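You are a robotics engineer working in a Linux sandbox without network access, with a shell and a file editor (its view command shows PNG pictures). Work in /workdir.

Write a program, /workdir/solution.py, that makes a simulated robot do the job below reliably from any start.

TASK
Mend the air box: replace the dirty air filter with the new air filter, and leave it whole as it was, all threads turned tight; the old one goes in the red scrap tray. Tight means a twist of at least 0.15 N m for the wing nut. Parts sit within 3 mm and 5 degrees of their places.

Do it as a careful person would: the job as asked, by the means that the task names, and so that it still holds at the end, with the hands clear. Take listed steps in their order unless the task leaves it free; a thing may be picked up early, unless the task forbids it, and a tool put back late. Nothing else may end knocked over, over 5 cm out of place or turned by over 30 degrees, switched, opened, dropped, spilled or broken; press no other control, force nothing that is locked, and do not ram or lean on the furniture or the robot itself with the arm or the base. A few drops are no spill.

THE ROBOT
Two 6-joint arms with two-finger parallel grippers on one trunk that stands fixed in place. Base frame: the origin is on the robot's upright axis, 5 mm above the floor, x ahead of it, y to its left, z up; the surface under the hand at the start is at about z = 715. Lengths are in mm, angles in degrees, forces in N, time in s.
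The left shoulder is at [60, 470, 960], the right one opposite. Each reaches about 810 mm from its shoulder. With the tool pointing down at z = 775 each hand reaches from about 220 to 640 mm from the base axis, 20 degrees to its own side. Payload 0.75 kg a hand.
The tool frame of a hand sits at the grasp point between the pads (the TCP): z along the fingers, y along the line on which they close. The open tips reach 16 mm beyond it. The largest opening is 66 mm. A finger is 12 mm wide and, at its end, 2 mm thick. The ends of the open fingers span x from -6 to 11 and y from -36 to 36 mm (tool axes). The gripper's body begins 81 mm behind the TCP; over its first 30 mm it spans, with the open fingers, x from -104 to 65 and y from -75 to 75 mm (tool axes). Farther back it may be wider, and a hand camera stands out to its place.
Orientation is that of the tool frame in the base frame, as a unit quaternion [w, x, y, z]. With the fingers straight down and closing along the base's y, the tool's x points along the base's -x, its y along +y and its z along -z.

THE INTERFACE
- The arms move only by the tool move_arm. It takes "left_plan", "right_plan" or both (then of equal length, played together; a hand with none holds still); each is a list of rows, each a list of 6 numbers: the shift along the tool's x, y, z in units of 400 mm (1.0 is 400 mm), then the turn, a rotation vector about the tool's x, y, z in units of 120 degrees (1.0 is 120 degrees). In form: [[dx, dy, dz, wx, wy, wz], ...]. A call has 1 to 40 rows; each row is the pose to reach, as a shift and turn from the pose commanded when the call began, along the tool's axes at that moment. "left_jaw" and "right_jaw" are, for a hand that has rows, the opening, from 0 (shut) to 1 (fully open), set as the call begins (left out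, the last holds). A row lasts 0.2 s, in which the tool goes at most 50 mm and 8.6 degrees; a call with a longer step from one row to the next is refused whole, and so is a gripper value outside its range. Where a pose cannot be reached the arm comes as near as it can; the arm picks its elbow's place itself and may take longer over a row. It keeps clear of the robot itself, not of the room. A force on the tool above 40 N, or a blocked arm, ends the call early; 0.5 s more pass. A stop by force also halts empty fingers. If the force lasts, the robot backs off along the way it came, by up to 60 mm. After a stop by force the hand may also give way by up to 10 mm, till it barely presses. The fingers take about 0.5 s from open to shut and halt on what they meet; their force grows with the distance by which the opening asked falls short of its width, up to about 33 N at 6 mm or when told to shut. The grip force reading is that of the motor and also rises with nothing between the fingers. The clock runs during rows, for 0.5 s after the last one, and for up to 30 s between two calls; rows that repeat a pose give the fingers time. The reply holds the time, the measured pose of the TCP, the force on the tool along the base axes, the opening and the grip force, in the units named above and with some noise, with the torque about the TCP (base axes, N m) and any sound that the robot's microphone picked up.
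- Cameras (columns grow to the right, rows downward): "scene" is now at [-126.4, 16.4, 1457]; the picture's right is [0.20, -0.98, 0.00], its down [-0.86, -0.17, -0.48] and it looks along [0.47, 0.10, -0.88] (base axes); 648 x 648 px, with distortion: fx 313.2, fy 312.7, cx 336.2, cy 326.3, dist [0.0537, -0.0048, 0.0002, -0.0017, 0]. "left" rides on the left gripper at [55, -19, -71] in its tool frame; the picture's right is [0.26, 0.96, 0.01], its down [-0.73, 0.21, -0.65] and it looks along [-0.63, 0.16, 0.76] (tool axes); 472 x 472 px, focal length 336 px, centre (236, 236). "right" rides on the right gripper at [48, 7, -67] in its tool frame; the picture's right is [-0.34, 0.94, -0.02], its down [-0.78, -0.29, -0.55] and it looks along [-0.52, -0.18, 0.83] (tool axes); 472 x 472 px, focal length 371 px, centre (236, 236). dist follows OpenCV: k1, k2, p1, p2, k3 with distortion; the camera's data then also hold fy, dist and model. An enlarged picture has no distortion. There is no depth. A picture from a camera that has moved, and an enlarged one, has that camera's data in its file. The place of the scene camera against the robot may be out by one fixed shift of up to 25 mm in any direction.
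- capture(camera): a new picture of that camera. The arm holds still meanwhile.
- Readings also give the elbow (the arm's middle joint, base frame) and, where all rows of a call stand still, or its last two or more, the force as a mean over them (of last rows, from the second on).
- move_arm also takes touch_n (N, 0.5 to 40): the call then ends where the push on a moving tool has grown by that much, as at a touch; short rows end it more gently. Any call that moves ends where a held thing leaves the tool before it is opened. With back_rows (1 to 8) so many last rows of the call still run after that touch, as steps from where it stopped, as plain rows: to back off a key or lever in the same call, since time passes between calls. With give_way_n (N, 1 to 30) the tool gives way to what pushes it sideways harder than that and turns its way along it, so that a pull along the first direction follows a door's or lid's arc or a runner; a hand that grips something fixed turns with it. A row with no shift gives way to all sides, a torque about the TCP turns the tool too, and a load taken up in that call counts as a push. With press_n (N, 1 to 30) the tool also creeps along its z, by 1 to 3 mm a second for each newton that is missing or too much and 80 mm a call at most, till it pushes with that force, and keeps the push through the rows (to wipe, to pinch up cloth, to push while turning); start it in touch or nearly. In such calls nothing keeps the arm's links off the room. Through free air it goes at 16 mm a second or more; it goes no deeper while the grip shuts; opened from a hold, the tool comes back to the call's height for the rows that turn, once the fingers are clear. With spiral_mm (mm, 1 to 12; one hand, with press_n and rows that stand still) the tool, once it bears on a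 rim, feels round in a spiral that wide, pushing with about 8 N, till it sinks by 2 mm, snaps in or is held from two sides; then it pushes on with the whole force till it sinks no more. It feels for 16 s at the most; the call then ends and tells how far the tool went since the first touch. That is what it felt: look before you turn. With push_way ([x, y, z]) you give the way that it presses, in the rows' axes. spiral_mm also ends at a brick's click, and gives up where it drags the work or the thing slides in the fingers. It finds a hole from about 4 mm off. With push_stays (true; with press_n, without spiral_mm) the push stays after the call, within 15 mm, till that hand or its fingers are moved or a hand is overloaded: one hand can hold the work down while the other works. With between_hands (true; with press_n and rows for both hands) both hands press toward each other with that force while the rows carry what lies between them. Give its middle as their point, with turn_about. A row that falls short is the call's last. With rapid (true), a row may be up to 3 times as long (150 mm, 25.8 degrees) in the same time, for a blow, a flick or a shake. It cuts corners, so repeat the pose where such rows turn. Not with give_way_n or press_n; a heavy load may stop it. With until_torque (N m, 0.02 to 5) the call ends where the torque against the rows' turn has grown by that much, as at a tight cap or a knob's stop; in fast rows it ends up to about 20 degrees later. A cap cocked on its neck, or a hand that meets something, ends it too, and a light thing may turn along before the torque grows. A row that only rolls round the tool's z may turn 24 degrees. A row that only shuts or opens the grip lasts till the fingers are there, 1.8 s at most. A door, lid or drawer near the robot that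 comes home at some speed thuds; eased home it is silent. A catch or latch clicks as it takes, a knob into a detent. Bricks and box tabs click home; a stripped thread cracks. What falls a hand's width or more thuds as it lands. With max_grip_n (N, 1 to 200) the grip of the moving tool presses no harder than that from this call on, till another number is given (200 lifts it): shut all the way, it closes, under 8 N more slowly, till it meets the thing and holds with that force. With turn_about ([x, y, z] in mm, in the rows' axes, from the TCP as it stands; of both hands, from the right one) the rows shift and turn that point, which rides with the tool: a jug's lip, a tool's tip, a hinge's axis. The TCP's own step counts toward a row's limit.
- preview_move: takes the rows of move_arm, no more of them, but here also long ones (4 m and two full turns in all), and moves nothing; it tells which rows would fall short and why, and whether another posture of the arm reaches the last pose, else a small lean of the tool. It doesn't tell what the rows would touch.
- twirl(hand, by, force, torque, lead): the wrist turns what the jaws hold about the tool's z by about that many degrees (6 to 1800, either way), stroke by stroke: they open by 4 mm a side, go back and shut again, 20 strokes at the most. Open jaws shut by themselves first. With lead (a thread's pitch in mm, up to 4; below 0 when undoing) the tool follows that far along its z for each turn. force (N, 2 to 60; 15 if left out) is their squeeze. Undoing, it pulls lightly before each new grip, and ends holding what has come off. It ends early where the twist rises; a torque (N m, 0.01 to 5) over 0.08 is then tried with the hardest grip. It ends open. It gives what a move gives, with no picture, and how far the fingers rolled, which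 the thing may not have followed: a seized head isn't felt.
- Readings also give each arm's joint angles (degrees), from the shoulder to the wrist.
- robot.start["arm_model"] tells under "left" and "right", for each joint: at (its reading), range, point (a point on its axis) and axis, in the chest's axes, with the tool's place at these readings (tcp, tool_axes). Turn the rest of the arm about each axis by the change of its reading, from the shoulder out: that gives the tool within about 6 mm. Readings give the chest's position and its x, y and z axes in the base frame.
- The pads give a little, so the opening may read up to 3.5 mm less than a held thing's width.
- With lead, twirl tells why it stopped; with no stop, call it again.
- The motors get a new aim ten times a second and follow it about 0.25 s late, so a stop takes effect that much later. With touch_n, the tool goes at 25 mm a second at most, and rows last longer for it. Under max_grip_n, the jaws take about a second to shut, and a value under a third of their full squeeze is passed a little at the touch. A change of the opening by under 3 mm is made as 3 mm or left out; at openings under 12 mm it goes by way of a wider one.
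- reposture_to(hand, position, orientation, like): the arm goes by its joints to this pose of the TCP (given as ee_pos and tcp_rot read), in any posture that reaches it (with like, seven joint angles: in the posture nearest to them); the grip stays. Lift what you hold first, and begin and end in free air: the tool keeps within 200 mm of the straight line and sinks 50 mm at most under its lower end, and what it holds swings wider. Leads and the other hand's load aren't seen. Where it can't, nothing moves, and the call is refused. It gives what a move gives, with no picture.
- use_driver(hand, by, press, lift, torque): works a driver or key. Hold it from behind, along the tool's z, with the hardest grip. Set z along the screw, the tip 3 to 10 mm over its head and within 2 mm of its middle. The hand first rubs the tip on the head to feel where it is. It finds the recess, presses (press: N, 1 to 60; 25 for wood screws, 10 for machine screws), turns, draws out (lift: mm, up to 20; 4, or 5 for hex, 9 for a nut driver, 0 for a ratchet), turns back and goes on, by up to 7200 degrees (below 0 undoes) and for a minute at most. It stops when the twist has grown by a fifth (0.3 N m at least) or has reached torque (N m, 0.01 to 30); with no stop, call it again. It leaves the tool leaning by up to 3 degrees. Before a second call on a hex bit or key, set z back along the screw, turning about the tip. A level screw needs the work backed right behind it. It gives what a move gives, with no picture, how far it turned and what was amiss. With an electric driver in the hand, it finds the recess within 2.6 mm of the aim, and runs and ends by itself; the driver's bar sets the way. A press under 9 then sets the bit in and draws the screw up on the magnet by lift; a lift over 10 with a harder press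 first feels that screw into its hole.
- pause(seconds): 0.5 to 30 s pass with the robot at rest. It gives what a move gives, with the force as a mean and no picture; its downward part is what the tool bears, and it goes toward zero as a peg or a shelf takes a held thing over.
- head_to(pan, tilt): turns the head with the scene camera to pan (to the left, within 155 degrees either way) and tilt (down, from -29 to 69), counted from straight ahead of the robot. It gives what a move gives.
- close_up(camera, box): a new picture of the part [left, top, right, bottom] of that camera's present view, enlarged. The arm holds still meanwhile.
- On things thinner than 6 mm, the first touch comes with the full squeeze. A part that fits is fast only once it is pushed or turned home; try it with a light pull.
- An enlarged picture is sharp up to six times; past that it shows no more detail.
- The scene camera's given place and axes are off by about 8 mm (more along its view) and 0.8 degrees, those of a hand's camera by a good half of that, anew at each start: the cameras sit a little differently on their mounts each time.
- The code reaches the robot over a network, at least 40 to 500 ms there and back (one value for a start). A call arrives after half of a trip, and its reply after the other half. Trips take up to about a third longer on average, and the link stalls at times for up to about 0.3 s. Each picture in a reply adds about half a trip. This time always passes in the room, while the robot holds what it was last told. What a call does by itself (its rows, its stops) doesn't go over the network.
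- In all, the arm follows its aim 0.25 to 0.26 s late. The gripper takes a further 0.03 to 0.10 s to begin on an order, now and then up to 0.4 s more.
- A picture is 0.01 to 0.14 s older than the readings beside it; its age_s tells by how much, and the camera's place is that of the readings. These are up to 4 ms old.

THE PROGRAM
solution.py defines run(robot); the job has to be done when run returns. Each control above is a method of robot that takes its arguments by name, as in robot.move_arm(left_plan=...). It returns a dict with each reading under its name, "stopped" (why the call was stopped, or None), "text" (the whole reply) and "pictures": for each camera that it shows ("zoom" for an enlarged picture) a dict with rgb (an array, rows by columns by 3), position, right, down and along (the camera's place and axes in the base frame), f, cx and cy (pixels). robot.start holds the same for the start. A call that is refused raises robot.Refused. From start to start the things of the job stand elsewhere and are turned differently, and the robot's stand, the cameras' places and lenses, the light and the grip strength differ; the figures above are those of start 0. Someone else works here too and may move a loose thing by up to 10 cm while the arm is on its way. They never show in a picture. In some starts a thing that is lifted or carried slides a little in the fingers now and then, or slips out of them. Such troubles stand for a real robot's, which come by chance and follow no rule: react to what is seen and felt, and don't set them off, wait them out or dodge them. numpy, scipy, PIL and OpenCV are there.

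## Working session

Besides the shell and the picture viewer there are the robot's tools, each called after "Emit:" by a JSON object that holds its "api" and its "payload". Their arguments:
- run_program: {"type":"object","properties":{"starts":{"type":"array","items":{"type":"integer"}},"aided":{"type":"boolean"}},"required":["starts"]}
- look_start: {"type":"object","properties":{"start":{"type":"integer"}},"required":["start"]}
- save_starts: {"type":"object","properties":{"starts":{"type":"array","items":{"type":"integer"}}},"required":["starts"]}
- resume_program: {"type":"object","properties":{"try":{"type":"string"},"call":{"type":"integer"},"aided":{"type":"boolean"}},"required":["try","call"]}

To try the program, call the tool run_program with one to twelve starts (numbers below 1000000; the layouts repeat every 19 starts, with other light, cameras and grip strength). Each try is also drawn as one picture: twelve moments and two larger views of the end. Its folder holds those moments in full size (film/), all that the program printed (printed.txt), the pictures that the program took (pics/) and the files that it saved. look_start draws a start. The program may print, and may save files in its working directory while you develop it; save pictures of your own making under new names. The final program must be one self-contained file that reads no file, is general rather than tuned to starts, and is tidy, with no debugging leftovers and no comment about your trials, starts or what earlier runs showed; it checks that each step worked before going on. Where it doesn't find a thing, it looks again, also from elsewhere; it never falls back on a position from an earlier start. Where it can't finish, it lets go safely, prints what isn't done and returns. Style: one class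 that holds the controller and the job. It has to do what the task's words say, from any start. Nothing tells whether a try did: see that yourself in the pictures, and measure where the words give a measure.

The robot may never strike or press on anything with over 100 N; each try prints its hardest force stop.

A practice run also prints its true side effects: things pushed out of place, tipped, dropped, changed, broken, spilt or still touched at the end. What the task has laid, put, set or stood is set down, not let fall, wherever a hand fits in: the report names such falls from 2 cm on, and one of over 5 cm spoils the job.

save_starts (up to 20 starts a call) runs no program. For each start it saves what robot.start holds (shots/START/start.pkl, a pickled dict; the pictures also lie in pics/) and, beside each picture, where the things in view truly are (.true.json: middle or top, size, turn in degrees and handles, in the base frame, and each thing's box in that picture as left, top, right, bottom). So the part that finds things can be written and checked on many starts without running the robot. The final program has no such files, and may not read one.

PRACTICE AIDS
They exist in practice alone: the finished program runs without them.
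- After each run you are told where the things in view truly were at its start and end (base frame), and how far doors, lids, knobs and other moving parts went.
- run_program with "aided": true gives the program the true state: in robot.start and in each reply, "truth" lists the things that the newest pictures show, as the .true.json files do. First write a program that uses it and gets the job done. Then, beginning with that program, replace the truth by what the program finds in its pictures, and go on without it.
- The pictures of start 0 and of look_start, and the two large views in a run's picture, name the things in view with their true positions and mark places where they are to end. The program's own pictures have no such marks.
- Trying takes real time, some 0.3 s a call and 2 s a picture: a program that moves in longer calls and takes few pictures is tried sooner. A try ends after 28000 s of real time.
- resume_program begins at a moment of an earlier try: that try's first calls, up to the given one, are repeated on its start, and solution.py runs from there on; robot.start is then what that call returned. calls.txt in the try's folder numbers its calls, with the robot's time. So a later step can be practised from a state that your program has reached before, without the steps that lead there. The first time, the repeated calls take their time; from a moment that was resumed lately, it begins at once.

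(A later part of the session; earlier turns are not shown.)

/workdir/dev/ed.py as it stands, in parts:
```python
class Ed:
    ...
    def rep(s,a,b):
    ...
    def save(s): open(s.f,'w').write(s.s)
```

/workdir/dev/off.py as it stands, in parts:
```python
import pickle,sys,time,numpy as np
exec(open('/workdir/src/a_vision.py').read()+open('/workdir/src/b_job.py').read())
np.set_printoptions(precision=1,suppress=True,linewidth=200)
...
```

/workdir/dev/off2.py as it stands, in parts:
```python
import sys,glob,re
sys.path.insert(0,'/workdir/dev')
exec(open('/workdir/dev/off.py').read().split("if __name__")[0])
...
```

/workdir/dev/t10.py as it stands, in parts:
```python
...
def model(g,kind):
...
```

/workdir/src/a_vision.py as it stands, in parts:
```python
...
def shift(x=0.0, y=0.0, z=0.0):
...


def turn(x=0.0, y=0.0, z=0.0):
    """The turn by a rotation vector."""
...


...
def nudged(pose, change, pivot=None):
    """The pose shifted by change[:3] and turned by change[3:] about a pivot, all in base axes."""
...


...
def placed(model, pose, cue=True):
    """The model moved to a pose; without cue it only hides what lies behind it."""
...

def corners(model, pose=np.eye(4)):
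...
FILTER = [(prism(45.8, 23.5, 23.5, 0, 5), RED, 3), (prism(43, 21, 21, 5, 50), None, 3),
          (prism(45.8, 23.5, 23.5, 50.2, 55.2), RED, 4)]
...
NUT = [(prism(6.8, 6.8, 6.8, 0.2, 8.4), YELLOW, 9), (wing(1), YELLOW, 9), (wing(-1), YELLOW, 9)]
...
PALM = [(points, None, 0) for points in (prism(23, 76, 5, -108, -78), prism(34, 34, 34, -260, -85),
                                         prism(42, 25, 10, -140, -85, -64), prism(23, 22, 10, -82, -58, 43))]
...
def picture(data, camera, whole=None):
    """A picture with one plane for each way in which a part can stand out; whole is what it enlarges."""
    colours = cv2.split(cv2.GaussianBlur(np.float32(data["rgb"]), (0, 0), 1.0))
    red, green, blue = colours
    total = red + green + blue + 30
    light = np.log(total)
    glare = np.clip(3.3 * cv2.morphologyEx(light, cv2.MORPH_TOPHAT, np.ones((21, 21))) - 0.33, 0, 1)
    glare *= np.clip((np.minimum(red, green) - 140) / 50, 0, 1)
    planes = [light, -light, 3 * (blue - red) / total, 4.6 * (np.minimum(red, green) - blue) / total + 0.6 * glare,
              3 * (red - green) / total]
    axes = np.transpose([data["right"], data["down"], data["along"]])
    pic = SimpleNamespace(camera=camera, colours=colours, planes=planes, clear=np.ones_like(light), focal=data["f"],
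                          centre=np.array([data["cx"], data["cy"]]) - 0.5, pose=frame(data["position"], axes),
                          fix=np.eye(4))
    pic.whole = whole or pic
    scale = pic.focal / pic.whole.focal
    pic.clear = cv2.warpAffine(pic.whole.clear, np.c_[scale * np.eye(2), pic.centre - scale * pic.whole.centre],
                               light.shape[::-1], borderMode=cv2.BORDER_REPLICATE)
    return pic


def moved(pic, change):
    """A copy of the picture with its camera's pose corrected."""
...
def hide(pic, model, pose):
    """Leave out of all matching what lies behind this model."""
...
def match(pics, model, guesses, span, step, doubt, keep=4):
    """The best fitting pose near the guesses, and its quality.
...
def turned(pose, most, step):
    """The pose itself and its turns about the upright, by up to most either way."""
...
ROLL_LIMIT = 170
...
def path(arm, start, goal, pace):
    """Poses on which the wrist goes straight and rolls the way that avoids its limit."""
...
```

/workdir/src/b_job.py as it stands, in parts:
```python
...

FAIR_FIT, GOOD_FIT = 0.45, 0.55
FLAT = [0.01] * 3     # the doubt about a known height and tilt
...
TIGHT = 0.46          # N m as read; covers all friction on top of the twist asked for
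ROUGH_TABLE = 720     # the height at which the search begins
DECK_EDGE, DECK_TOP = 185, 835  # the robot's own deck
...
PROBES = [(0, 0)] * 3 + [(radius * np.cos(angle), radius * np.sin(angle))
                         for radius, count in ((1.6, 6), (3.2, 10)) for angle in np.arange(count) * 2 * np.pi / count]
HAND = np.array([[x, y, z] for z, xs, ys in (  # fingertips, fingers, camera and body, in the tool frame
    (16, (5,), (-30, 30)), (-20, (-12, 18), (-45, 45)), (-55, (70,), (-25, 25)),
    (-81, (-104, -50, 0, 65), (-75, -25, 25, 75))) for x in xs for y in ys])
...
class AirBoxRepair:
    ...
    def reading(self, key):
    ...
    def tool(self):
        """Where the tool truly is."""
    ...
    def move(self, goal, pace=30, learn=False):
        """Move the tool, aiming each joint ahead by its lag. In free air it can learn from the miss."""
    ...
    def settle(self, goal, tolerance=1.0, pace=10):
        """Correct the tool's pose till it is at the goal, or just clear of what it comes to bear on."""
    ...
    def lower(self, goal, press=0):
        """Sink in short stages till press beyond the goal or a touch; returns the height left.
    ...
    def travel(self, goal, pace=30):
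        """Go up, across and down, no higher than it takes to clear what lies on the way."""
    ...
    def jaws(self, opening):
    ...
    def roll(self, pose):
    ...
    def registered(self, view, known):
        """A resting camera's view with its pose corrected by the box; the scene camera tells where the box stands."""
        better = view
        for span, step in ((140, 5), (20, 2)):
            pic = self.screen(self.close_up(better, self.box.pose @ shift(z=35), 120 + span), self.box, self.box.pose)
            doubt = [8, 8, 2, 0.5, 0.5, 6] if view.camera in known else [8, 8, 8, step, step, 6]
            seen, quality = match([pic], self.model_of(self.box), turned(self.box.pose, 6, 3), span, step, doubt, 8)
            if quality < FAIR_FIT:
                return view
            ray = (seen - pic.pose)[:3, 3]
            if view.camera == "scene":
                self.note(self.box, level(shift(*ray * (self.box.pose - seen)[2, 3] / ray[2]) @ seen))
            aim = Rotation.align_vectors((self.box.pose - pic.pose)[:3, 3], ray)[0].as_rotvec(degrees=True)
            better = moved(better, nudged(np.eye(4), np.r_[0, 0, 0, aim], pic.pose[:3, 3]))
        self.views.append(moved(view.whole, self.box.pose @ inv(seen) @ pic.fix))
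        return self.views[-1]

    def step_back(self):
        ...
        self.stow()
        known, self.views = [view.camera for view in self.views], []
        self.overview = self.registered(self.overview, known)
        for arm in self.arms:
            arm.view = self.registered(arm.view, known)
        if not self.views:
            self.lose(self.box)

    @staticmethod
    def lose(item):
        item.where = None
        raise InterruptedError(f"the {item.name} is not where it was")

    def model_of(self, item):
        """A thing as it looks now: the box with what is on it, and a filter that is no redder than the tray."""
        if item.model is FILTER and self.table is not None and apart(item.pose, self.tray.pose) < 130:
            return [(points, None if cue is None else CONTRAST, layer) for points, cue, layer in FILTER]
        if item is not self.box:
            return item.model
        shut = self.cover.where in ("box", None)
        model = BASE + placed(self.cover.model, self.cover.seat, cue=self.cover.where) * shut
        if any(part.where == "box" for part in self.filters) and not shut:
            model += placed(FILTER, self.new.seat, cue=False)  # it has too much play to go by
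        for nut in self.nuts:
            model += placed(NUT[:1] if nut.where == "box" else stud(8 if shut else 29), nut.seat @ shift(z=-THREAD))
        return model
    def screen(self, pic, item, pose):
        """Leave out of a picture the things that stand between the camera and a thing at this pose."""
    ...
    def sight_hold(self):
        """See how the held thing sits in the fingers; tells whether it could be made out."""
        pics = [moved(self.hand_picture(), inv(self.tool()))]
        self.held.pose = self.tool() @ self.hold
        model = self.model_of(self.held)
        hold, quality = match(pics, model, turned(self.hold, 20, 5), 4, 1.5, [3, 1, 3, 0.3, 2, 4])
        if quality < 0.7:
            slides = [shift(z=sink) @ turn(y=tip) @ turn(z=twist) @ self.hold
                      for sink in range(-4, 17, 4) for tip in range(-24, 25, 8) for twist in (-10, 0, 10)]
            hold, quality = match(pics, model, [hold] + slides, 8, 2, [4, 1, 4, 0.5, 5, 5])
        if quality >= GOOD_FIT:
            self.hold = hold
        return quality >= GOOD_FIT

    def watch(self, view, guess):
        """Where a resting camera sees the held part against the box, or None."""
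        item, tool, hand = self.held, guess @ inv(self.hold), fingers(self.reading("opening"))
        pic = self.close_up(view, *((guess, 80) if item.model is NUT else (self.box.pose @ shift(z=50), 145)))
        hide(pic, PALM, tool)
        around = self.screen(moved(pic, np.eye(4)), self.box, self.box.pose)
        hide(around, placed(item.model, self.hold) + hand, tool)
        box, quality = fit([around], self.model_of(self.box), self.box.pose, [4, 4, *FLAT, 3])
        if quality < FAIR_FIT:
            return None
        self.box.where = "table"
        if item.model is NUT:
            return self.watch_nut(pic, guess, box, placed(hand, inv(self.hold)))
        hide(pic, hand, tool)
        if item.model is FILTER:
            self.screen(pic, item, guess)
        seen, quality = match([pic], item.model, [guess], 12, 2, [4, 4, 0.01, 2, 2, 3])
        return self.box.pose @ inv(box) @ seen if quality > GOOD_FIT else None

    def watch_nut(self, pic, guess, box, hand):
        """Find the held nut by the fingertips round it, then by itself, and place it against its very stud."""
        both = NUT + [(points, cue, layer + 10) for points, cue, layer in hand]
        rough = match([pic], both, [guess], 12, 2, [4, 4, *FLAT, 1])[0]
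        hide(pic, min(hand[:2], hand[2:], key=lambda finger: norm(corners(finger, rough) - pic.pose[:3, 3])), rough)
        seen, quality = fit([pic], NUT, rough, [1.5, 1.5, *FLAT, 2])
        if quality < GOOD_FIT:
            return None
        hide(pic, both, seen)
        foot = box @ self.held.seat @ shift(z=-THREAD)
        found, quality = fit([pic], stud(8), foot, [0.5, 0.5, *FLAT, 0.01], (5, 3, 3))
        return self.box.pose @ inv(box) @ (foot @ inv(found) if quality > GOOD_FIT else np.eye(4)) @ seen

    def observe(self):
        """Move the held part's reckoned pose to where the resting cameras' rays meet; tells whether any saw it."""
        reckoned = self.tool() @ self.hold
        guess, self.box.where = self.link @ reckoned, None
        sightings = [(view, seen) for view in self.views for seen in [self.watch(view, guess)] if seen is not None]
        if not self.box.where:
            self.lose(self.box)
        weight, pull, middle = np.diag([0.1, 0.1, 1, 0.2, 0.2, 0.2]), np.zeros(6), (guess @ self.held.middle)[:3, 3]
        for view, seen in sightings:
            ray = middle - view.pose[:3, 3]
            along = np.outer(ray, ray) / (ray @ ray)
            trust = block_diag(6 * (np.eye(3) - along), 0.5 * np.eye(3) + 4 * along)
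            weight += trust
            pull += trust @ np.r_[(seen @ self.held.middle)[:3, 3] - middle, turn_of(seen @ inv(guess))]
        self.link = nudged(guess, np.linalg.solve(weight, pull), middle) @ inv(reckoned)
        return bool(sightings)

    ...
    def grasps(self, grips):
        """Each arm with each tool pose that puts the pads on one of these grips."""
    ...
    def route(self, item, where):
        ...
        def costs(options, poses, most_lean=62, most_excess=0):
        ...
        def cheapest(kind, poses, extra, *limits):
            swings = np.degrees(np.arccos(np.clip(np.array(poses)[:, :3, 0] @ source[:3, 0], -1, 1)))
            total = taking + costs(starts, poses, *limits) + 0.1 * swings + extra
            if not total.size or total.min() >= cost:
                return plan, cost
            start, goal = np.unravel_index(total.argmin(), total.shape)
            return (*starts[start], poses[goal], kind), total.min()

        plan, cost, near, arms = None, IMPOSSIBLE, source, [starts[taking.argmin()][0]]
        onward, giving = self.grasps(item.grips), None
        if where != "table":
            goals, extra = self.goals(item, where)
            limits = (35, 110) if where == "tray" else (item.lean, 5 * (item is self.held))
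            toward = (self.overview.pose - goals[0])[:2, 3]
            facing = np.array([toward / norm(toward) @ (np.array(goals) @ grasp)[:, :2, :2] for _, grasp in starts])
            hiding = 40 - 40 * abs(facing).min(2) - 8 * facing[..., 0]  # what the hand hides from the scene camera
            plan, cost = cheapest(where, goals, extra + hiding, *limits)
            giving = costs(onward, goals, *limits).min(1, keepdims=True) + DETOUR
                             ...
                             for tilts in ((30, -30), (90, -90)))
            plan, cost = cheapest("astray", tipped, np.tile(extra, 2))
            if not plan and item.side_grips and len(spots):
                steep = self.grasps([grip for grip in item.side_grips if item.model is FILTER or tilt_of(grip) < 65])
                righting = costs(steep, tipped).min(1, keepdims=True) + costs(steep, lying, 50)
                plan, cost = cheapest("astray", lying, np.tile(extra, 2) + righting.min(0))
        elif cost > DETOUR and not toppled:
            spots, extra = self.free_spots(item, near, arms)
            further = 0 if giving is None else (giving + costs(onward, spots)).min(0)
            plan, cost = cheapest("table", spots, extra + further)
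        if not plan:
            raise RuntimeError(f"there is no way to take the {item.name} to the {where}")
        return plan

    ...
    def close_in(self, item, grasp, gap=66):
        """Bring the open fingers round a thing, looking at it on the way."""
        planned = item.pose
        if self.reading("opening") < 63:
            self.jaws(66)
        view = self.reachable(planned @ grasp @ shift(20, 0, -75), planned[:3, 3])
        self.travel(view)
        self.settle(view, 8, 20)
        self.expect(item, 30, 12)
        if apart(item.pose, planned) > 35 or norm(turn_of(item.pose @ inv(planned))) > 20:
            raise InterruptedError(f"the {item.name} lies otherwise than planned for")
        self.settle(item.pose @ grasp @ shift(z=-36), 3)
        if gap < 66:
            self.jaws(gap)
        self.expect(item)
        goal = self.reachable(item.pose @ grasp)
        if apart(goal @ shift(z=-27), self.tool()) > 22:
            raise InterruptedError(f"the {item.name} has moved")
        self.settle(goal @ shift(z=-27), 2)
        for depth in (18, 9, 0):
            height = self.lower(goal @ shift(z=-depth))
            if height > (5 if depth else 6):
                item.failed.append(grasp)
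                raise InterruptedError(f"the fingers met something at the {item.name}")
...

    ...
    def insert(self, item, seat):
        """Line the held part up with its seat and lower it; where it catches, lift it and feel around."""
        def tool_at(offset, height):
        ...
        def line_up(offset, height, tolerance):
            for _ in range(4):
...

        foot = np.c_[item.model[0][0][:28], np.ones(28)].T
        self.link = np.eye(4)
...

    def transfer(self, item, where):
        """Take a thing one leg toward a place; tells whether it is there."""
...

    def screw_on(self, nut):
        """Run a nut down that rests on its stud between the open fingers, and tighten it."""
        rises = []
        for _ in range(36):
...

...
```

View /tmp/m.png

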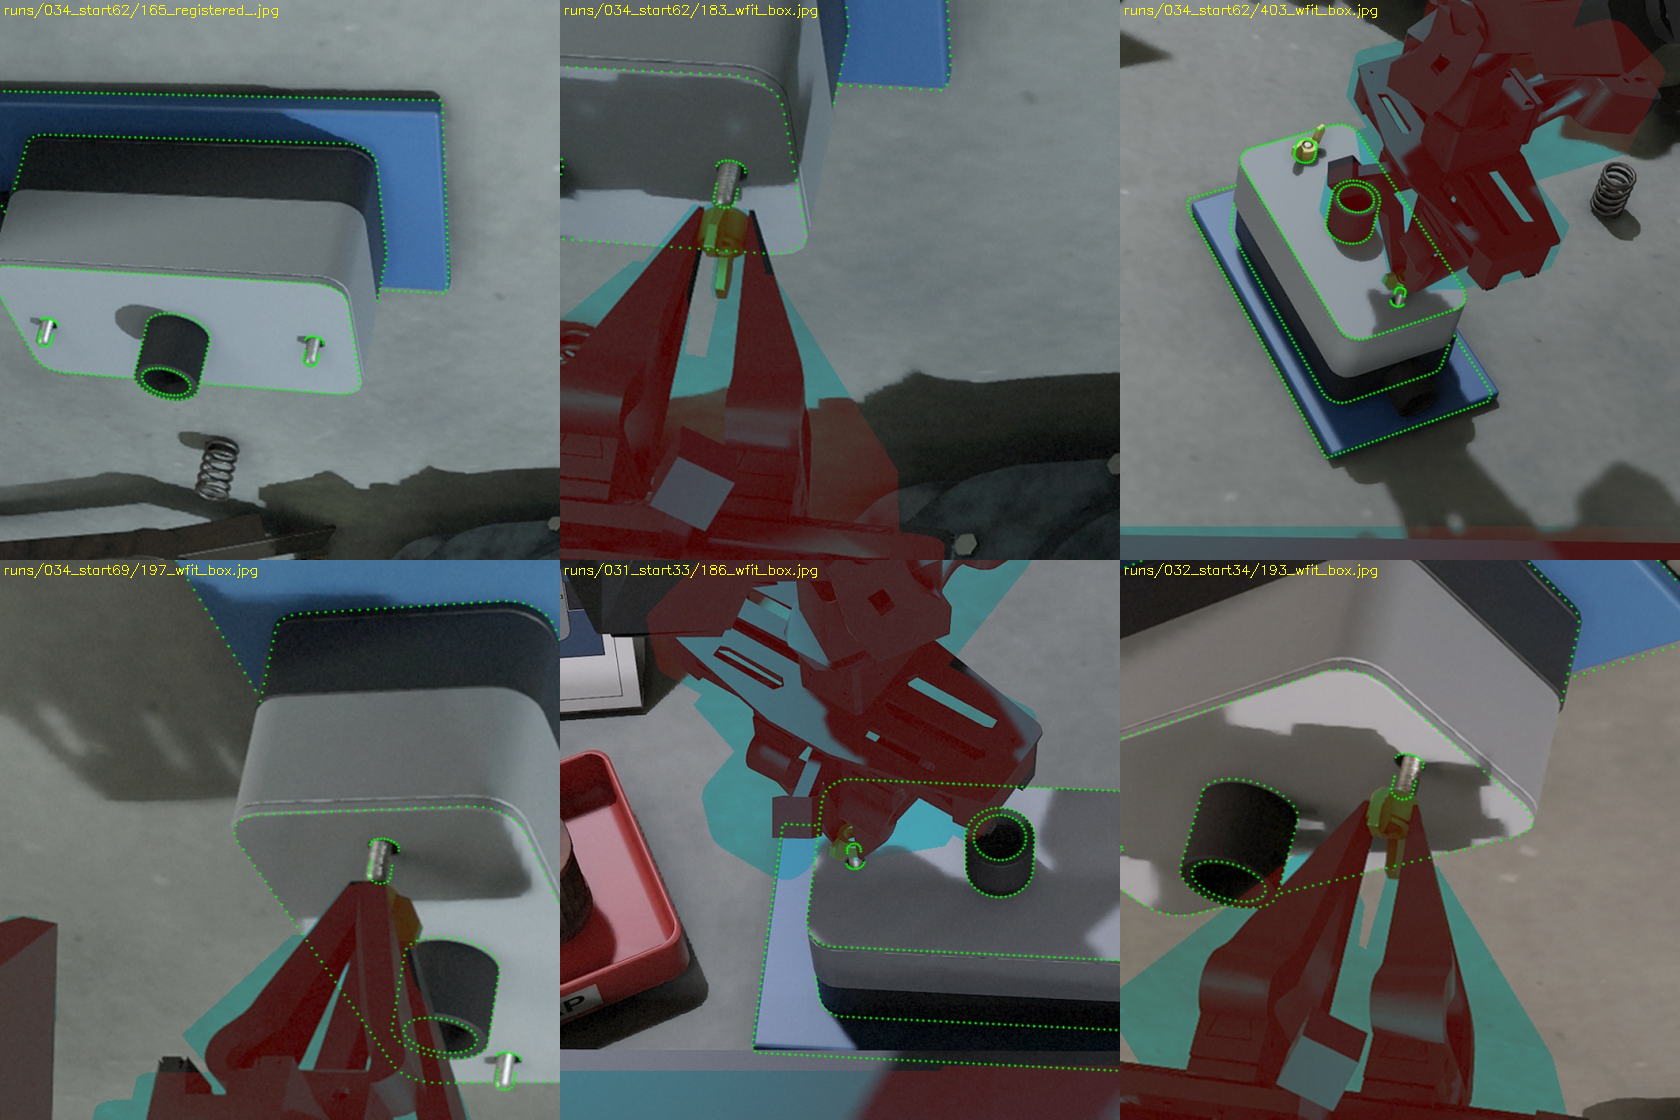

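```bash
cd /workdir && cp -r src src_034 && sed -i 's/4.6 \* (np.minimum(red, green) - blue) \/ total + 0.6 \* glare/2 * (red + green - 2 * blue) \/ total + 0.6 * glare/' src_034/a_vision.py && cat dev/ed.py && cat > /tmp/e.py <<'E'
import sys; sys.path.insert(0,'/workdir/dev')
from ed import Ed
e=Ed('b_job.py')
e.rep("FAIR_FIT, GOOD_FIT = 0.45, 0.55","POOR_FIT, FAIR_FIT, GOOD_FIT = 0.35, 0.45, 0.55")
e.rep("(-20, (-12, 18), (-45, 45)), (-55, (70,), (-25, 25)),","(-20, (-12, 18), (-45, 45)), (-50, (-20, 10), (-65, 65)), (-55, (70,), (-25, 25)),")
e.rep('''        better = view
        for span, step in ((140, 5), (20, 2)):
''','''        better, guesses = view, turned(self.box.pose, 6, 3)
        for span, step, least in ((140, 5, POOR_FIT), (20, 2, FAIR_FIT)):
''')
e.rep('''match([pic], self.model_of(self.box), turned(self.box.pose, 6, 3), span, step, doubt, 8)
            if quality < FAIR_FIT:''','''match([pic], self.model_of(self.box), guesses, span, step, doubt, 8)
            if quality < least:''')
e.rep('''            better = moved(better, nudged(np.eye(4), np.r_[0, 0, 0, aim], pic.pose[:3, 3]))
''','''            change = nudged(np.eye(4), np.r_[0, 0, 0, aim], pic.pose[:3, 3])
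            better, guesses = moved(better, change), [change @ seen] + turned(self.box.pose, 6, 3)
''')
e.rep('''turned(self.hold, 20, 5), 4, 1.5''','''turned(self.hold, 30, 5), 4, 1.5''')
e.rep('''            hold, quality = match(pics, model, [hold] + slides, 8, 2, [4, 1, 4, 0.5, 5, 5])
''','''            slid = match(pics, model, [hold] + slides, 8, 2, [4, 1, 4, 0.5, 5, 5])
            if slid[1] > quality + 0.12 * (quality >= GOOD_FIT):
                hold, quality = slid
''')
e.rep('''        hide(pic, PALM, tool)
        around = self.screen(moved(pic, np.eye(4)), self.box, self.box.pose)
        hide(around, placed(item.model, self.hold) + hand, tool)
''','''        around = self.screen(moved(pic, np.eye(4)), self.box, self.box.pose)
        hide(around, placed(item.model, self.hold) + hand + PALM, tool)
''')
e.rep('''        if quality < FAIR_FIT:
            return None
        self.box.where = "table"
        if item.model is NUT:
            return self.watch_nut(pic, guess, box, placed(hand, inv(self.hold)))
        hide(pic, hand, tool)
        if item.model is FILTER:
            self.screen(pic, item, guess)
        seen, quality = match([pic], item.model, [guess], 12, 2, [4, 4, 0.01, 2, 2, 3])
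''','''        if quality < POOR_FIT:
            return None
        if quality > FAIR_FIT:
            self.box.where = "table"
        if item.model is FILTER:
            self.screen(pic, item, guess)
        if item.model is NUT:
            seen, quality = self.match_held_nut(pic, guess, placed(hand, inv(self.hold)))
        else:
            hide(pic, hand + PALM, tool)
            seen, quality = match([pic], item.model, [guess], 12, 2, [4, 4, 0.01, 2, 2, 3])
''')
a=e.s.index('    def watch_nut('); b=e.s.index('    def observe(')
e.s=e.s[:a]+'''    @staticmethod
    def match_held_nut(pic, guess, hand):
        """Find the held nut together with the fingertips round it, then by itself."""
        both = NUT + [(points, cue, layer + 10) for points, cue, layer in hand]
        rough, quality = match([pic], both, [guess], 12, 2, [4, 4, *FLAT, 1])
        hide(pic, min(hand[:2], hand[2:], key=lambda finger: norm(corners(finger, rough) - pic.pose[:3, 3])), rough)
        alone = match([pic], NUT, [rough], 5, 1, [1.5, 1.5, *FLAT, 2])
        return alone if alone[1] > GOOD_FIT else (rough, quality - 0.1)

'''+e.s[b:]
a=e.s.index('        foot = np.c_[item.model'); b=e.s.index('    def transfer(')
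e.s=e.s[:a]+'''        def seated():
            before = self.hold
            self.sight_hold()
            seen = self.observe()
            if not seen:
                self.hold = min(before, self.hold, key=lambda hold: hold[2, 3])
            error = inv(self.box.pose @ seat) @ self.link @ self.tool() @ self.hold
            aside = seen and norm(error[:2, 3]) > 3
            return max(error[2, 3], (error @ foot)[2].max() - 2) < item.catch / 2 and not aside

        foot = np.c_[item.model[0][0][:28], np.ones(28)].T
        self.link = np.eye(4)
        self.travel(tool_at((0, 0), item.catch + 22), 20)
        height = (self.tool() - tool_at((0, 0), 0))[2, 3]
        self.sight_hold()
        line_up((0, 0), height, 4)
        if self.lower(tool_at((0, 0), item.catch + 8)) > 5:
            self.box.where = None
            raise InterruptedError(f"the {item.name} met something over its seat")
        for offset in PROBES:
            line_up(offset, item.catch + 3, 0.8)
            self.lower(tool_at(offset, 0), 1)
            if self.start_thread() if item.model is NUT else seated():
                return
            height = (self.link @ self.tool() @ self.hold - self.box.pose @ seat)[2, 3]
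            self.move(shift(z=max(item.catch + 5 - height, 4)) @ self.tool(), 3)
        raise InterruptedError(f"the {item.name} does not go into its seat")

'''+e.s[b:]
e.rep('''    def screw_on(self, nut):
        """Run a nut down that rests on its stud between the open fingers, and tighten it."""
''','''    def start_thread(self):
        """Turn the held nut back and on again, pressed on its stud; tells whether it then holds against a pull."""
        def twist(press, *angles):
            for angle in angles:
                turning = self.hold @ turn(z=middle + angle - self.roll(self.tool())) @ inv(self.hold)
                self.move(shift(z=-press) @ self.tool() @ turning, 2)

        middle = np.clip(self.roll(self.tool()), 45 - ROLL_LIMIT, ROLL_LIMIT - 45)
        twist(2, 35, 0, -35)
        low = self.tool()
        self.move(shift(z=6) @ low, 2)
        if self.reading("wrist_force")[2] < -LIGHT_PULL:
            self.move(low, 2)
            return True
        twist(0, 45)
        self.sight_hold()
        return False

    def screw_on(self, nut):
        """Run a nut down that is on its stud between the open fingers, and tighten it."""
''')
e.rep('''ROUGH_TABLE = 720 ''','''LIGHT_PULL = 10.3     # N as read; a little more than the joints' friction
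ROUGH_TABLE = 720 ''')
e.rep('''        self.settle(item.pose @ grasp @ shift(z=-36), 3)
        if gap < 66:
            self.jaws(gap)
''','''        if gap < 66:
            self.jaws(gap)
        self.settle(item.pose @ grasp @ shift(z=-36), 3)
''')
e.rep("onward, giving = self.grasps(item.grips), None","onward, giving = self.grasps(item.grips), 0")
e.rep('''            further = 0 if giving is None else (giving + costs(onward, spots)).min(0)
            plan, cost = cheapest("table", spots, extra + further)
''','''            plan, cost = cheapest("table", spots, extra + (giving + costs(onward, spots)).min(0))
''')
e.save()
E
python3 /tmp/e.py; cat dev/off.py; echo ------; cat dev/off2.py
```

```text
class Ed:
    def __init__(s,f): s.f='/workdir/src/'+f; s.s=open(s.f).read()
    def rep(s,a,b):
        assert s.s.count(a)==1,(s.s.count(a),a)
        s.s=s.s.replace(a,b)
    def cut(s,a,b,new):
        i=s.s.index(a); j=s.s.index(b,i+1); s.s=s.s[:i]+new+s.s[j:]
    def save(s): open(s.f,'w').write(s.s)
import pickle,sys,time,numpy as np
exec(open('/workdir/src/a_vision.py').read()+open('/workdir/src/b_job.py').read())
np.set_printoptions(precision=1,suppress=True,linewidth=200)
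def v4(T): return np.r_[T[:3,3],yaw_of(T),tilt_of(T)]
def load(run,n):
    k=int(run.split('start')[1]); s=AirBoxRepair(SimpleNamespace(start=pickle.load(open(f'/workdir/shots/{k if k<38 else k%19}/start.pkl','rb'))))
    st=pickle.load(open(f'/workdir/runs/{run}/state_{n}.pk','rb'))
    for a,b in zip(s.arms,st['arms']): a.bias,a.skew,a.mount,a.shoulder=b.bias,b.skew,b.mount,b.shoulder
    for a,b in zip(s.things,st['things']): a.pose,a.where,a.spot=b.pose,b.where,b.spot
    s.table,s.tall,s.drawn=st['table'],st['tall'],st['drawn']; s.overview=SimpleNamespace(pose=shift(-126,16,1457)); return s
def show(s,it,where):
    t=time.time()
    try: a,g,goal,kind=s.route(it,where); print(it.name,where,a.name,'lean %.0f -> %.0f'%(tilt_of(it.pose@g@DOWN),tilt_of(goal@g@DOWN)),v4(it.pose),v4(goal),kind,'%.1fs'%(time.time()-t)); return goal
    except RuntimeError as e: print(e,v4(it.pose))
if __name__=='__main__':
    s=load('018_start7',433)
    show(s,s.new,'box'); show(s,s.cover,'box'); show(s,s.nuts[0],'box')
    for run,n in (('018_start7',433),('018_start2',408)):
      s=load(run,n)
      for it,t in ((s.nuts[0],122),(s.nuts[1],122),(s.new,90)):
        p0=shift(*it.pose[:2,3],s.box.pose[2,3]) if it.where!='box' else shift(410,-220,s.box.pose[2,3])
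        for yaw in (0,90,180,270):
            it.pose=p0@turn(z=yaw)@resting(it.model,turn(t)); it.where='astray'
            g=show(s,it,'box')
            if g is not None and tilt_of(g)>60: it.pose=g; print('   ',end=''); show(s,it,'box')
------
import sys,glob,re
sys.path.insert(0,'/workdir/dev')
exec(open('/workdir/dev/off.py').read().split("if __name__")[0])
from multiprocessing import Pool
cv2.setNumThreads(1)
def one(run):
    import io,contextlib
    ns=sorted(int(f.split('_')[-1][:-3]) for f in glob.glob(f'/workdir/runs/{run}/state_*.pk'))
    s=load(run,ns[1]); o=io.StringIO()
    with contextlib.redirect_stdout(o):
        try:
            p=s.working_place(); print(run,'drag',(p-s.box.pose)[:2,3]); s.note(s.box,p)
            for it,w in ((s.old,'tray'),(s.new,'box')):
                for k in range(3):
                    a,g,goal,kind=s.route(it,w); s.arm=a
                    print('   ',it.name,a.name,kind,'lean %.0f %.0f'%tuple(tilt_of(s.reachable(x@g)@DOWN) for x in (it.pose,goal)),end=';')
                    if kind==w: break
                    it.pose,it.where=goal,'table'
        except Exception as e: print(run,repr(e))
    return o.getvalue()
if __name__=='__main__':
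    runs={}
    for d in sorted(glob.glob('/workdir/runs/0[123]*_start*')):
        r=d.split('/')[-1]
        if r[:3] in sys.argv[1:]: runs[int(r.split('start')[1])]=r
    with Pool(4) as P:
        for t in P.imap(one,[runs[k] for k in sorted(runs)]): print(t.replace('\n',' '))
```

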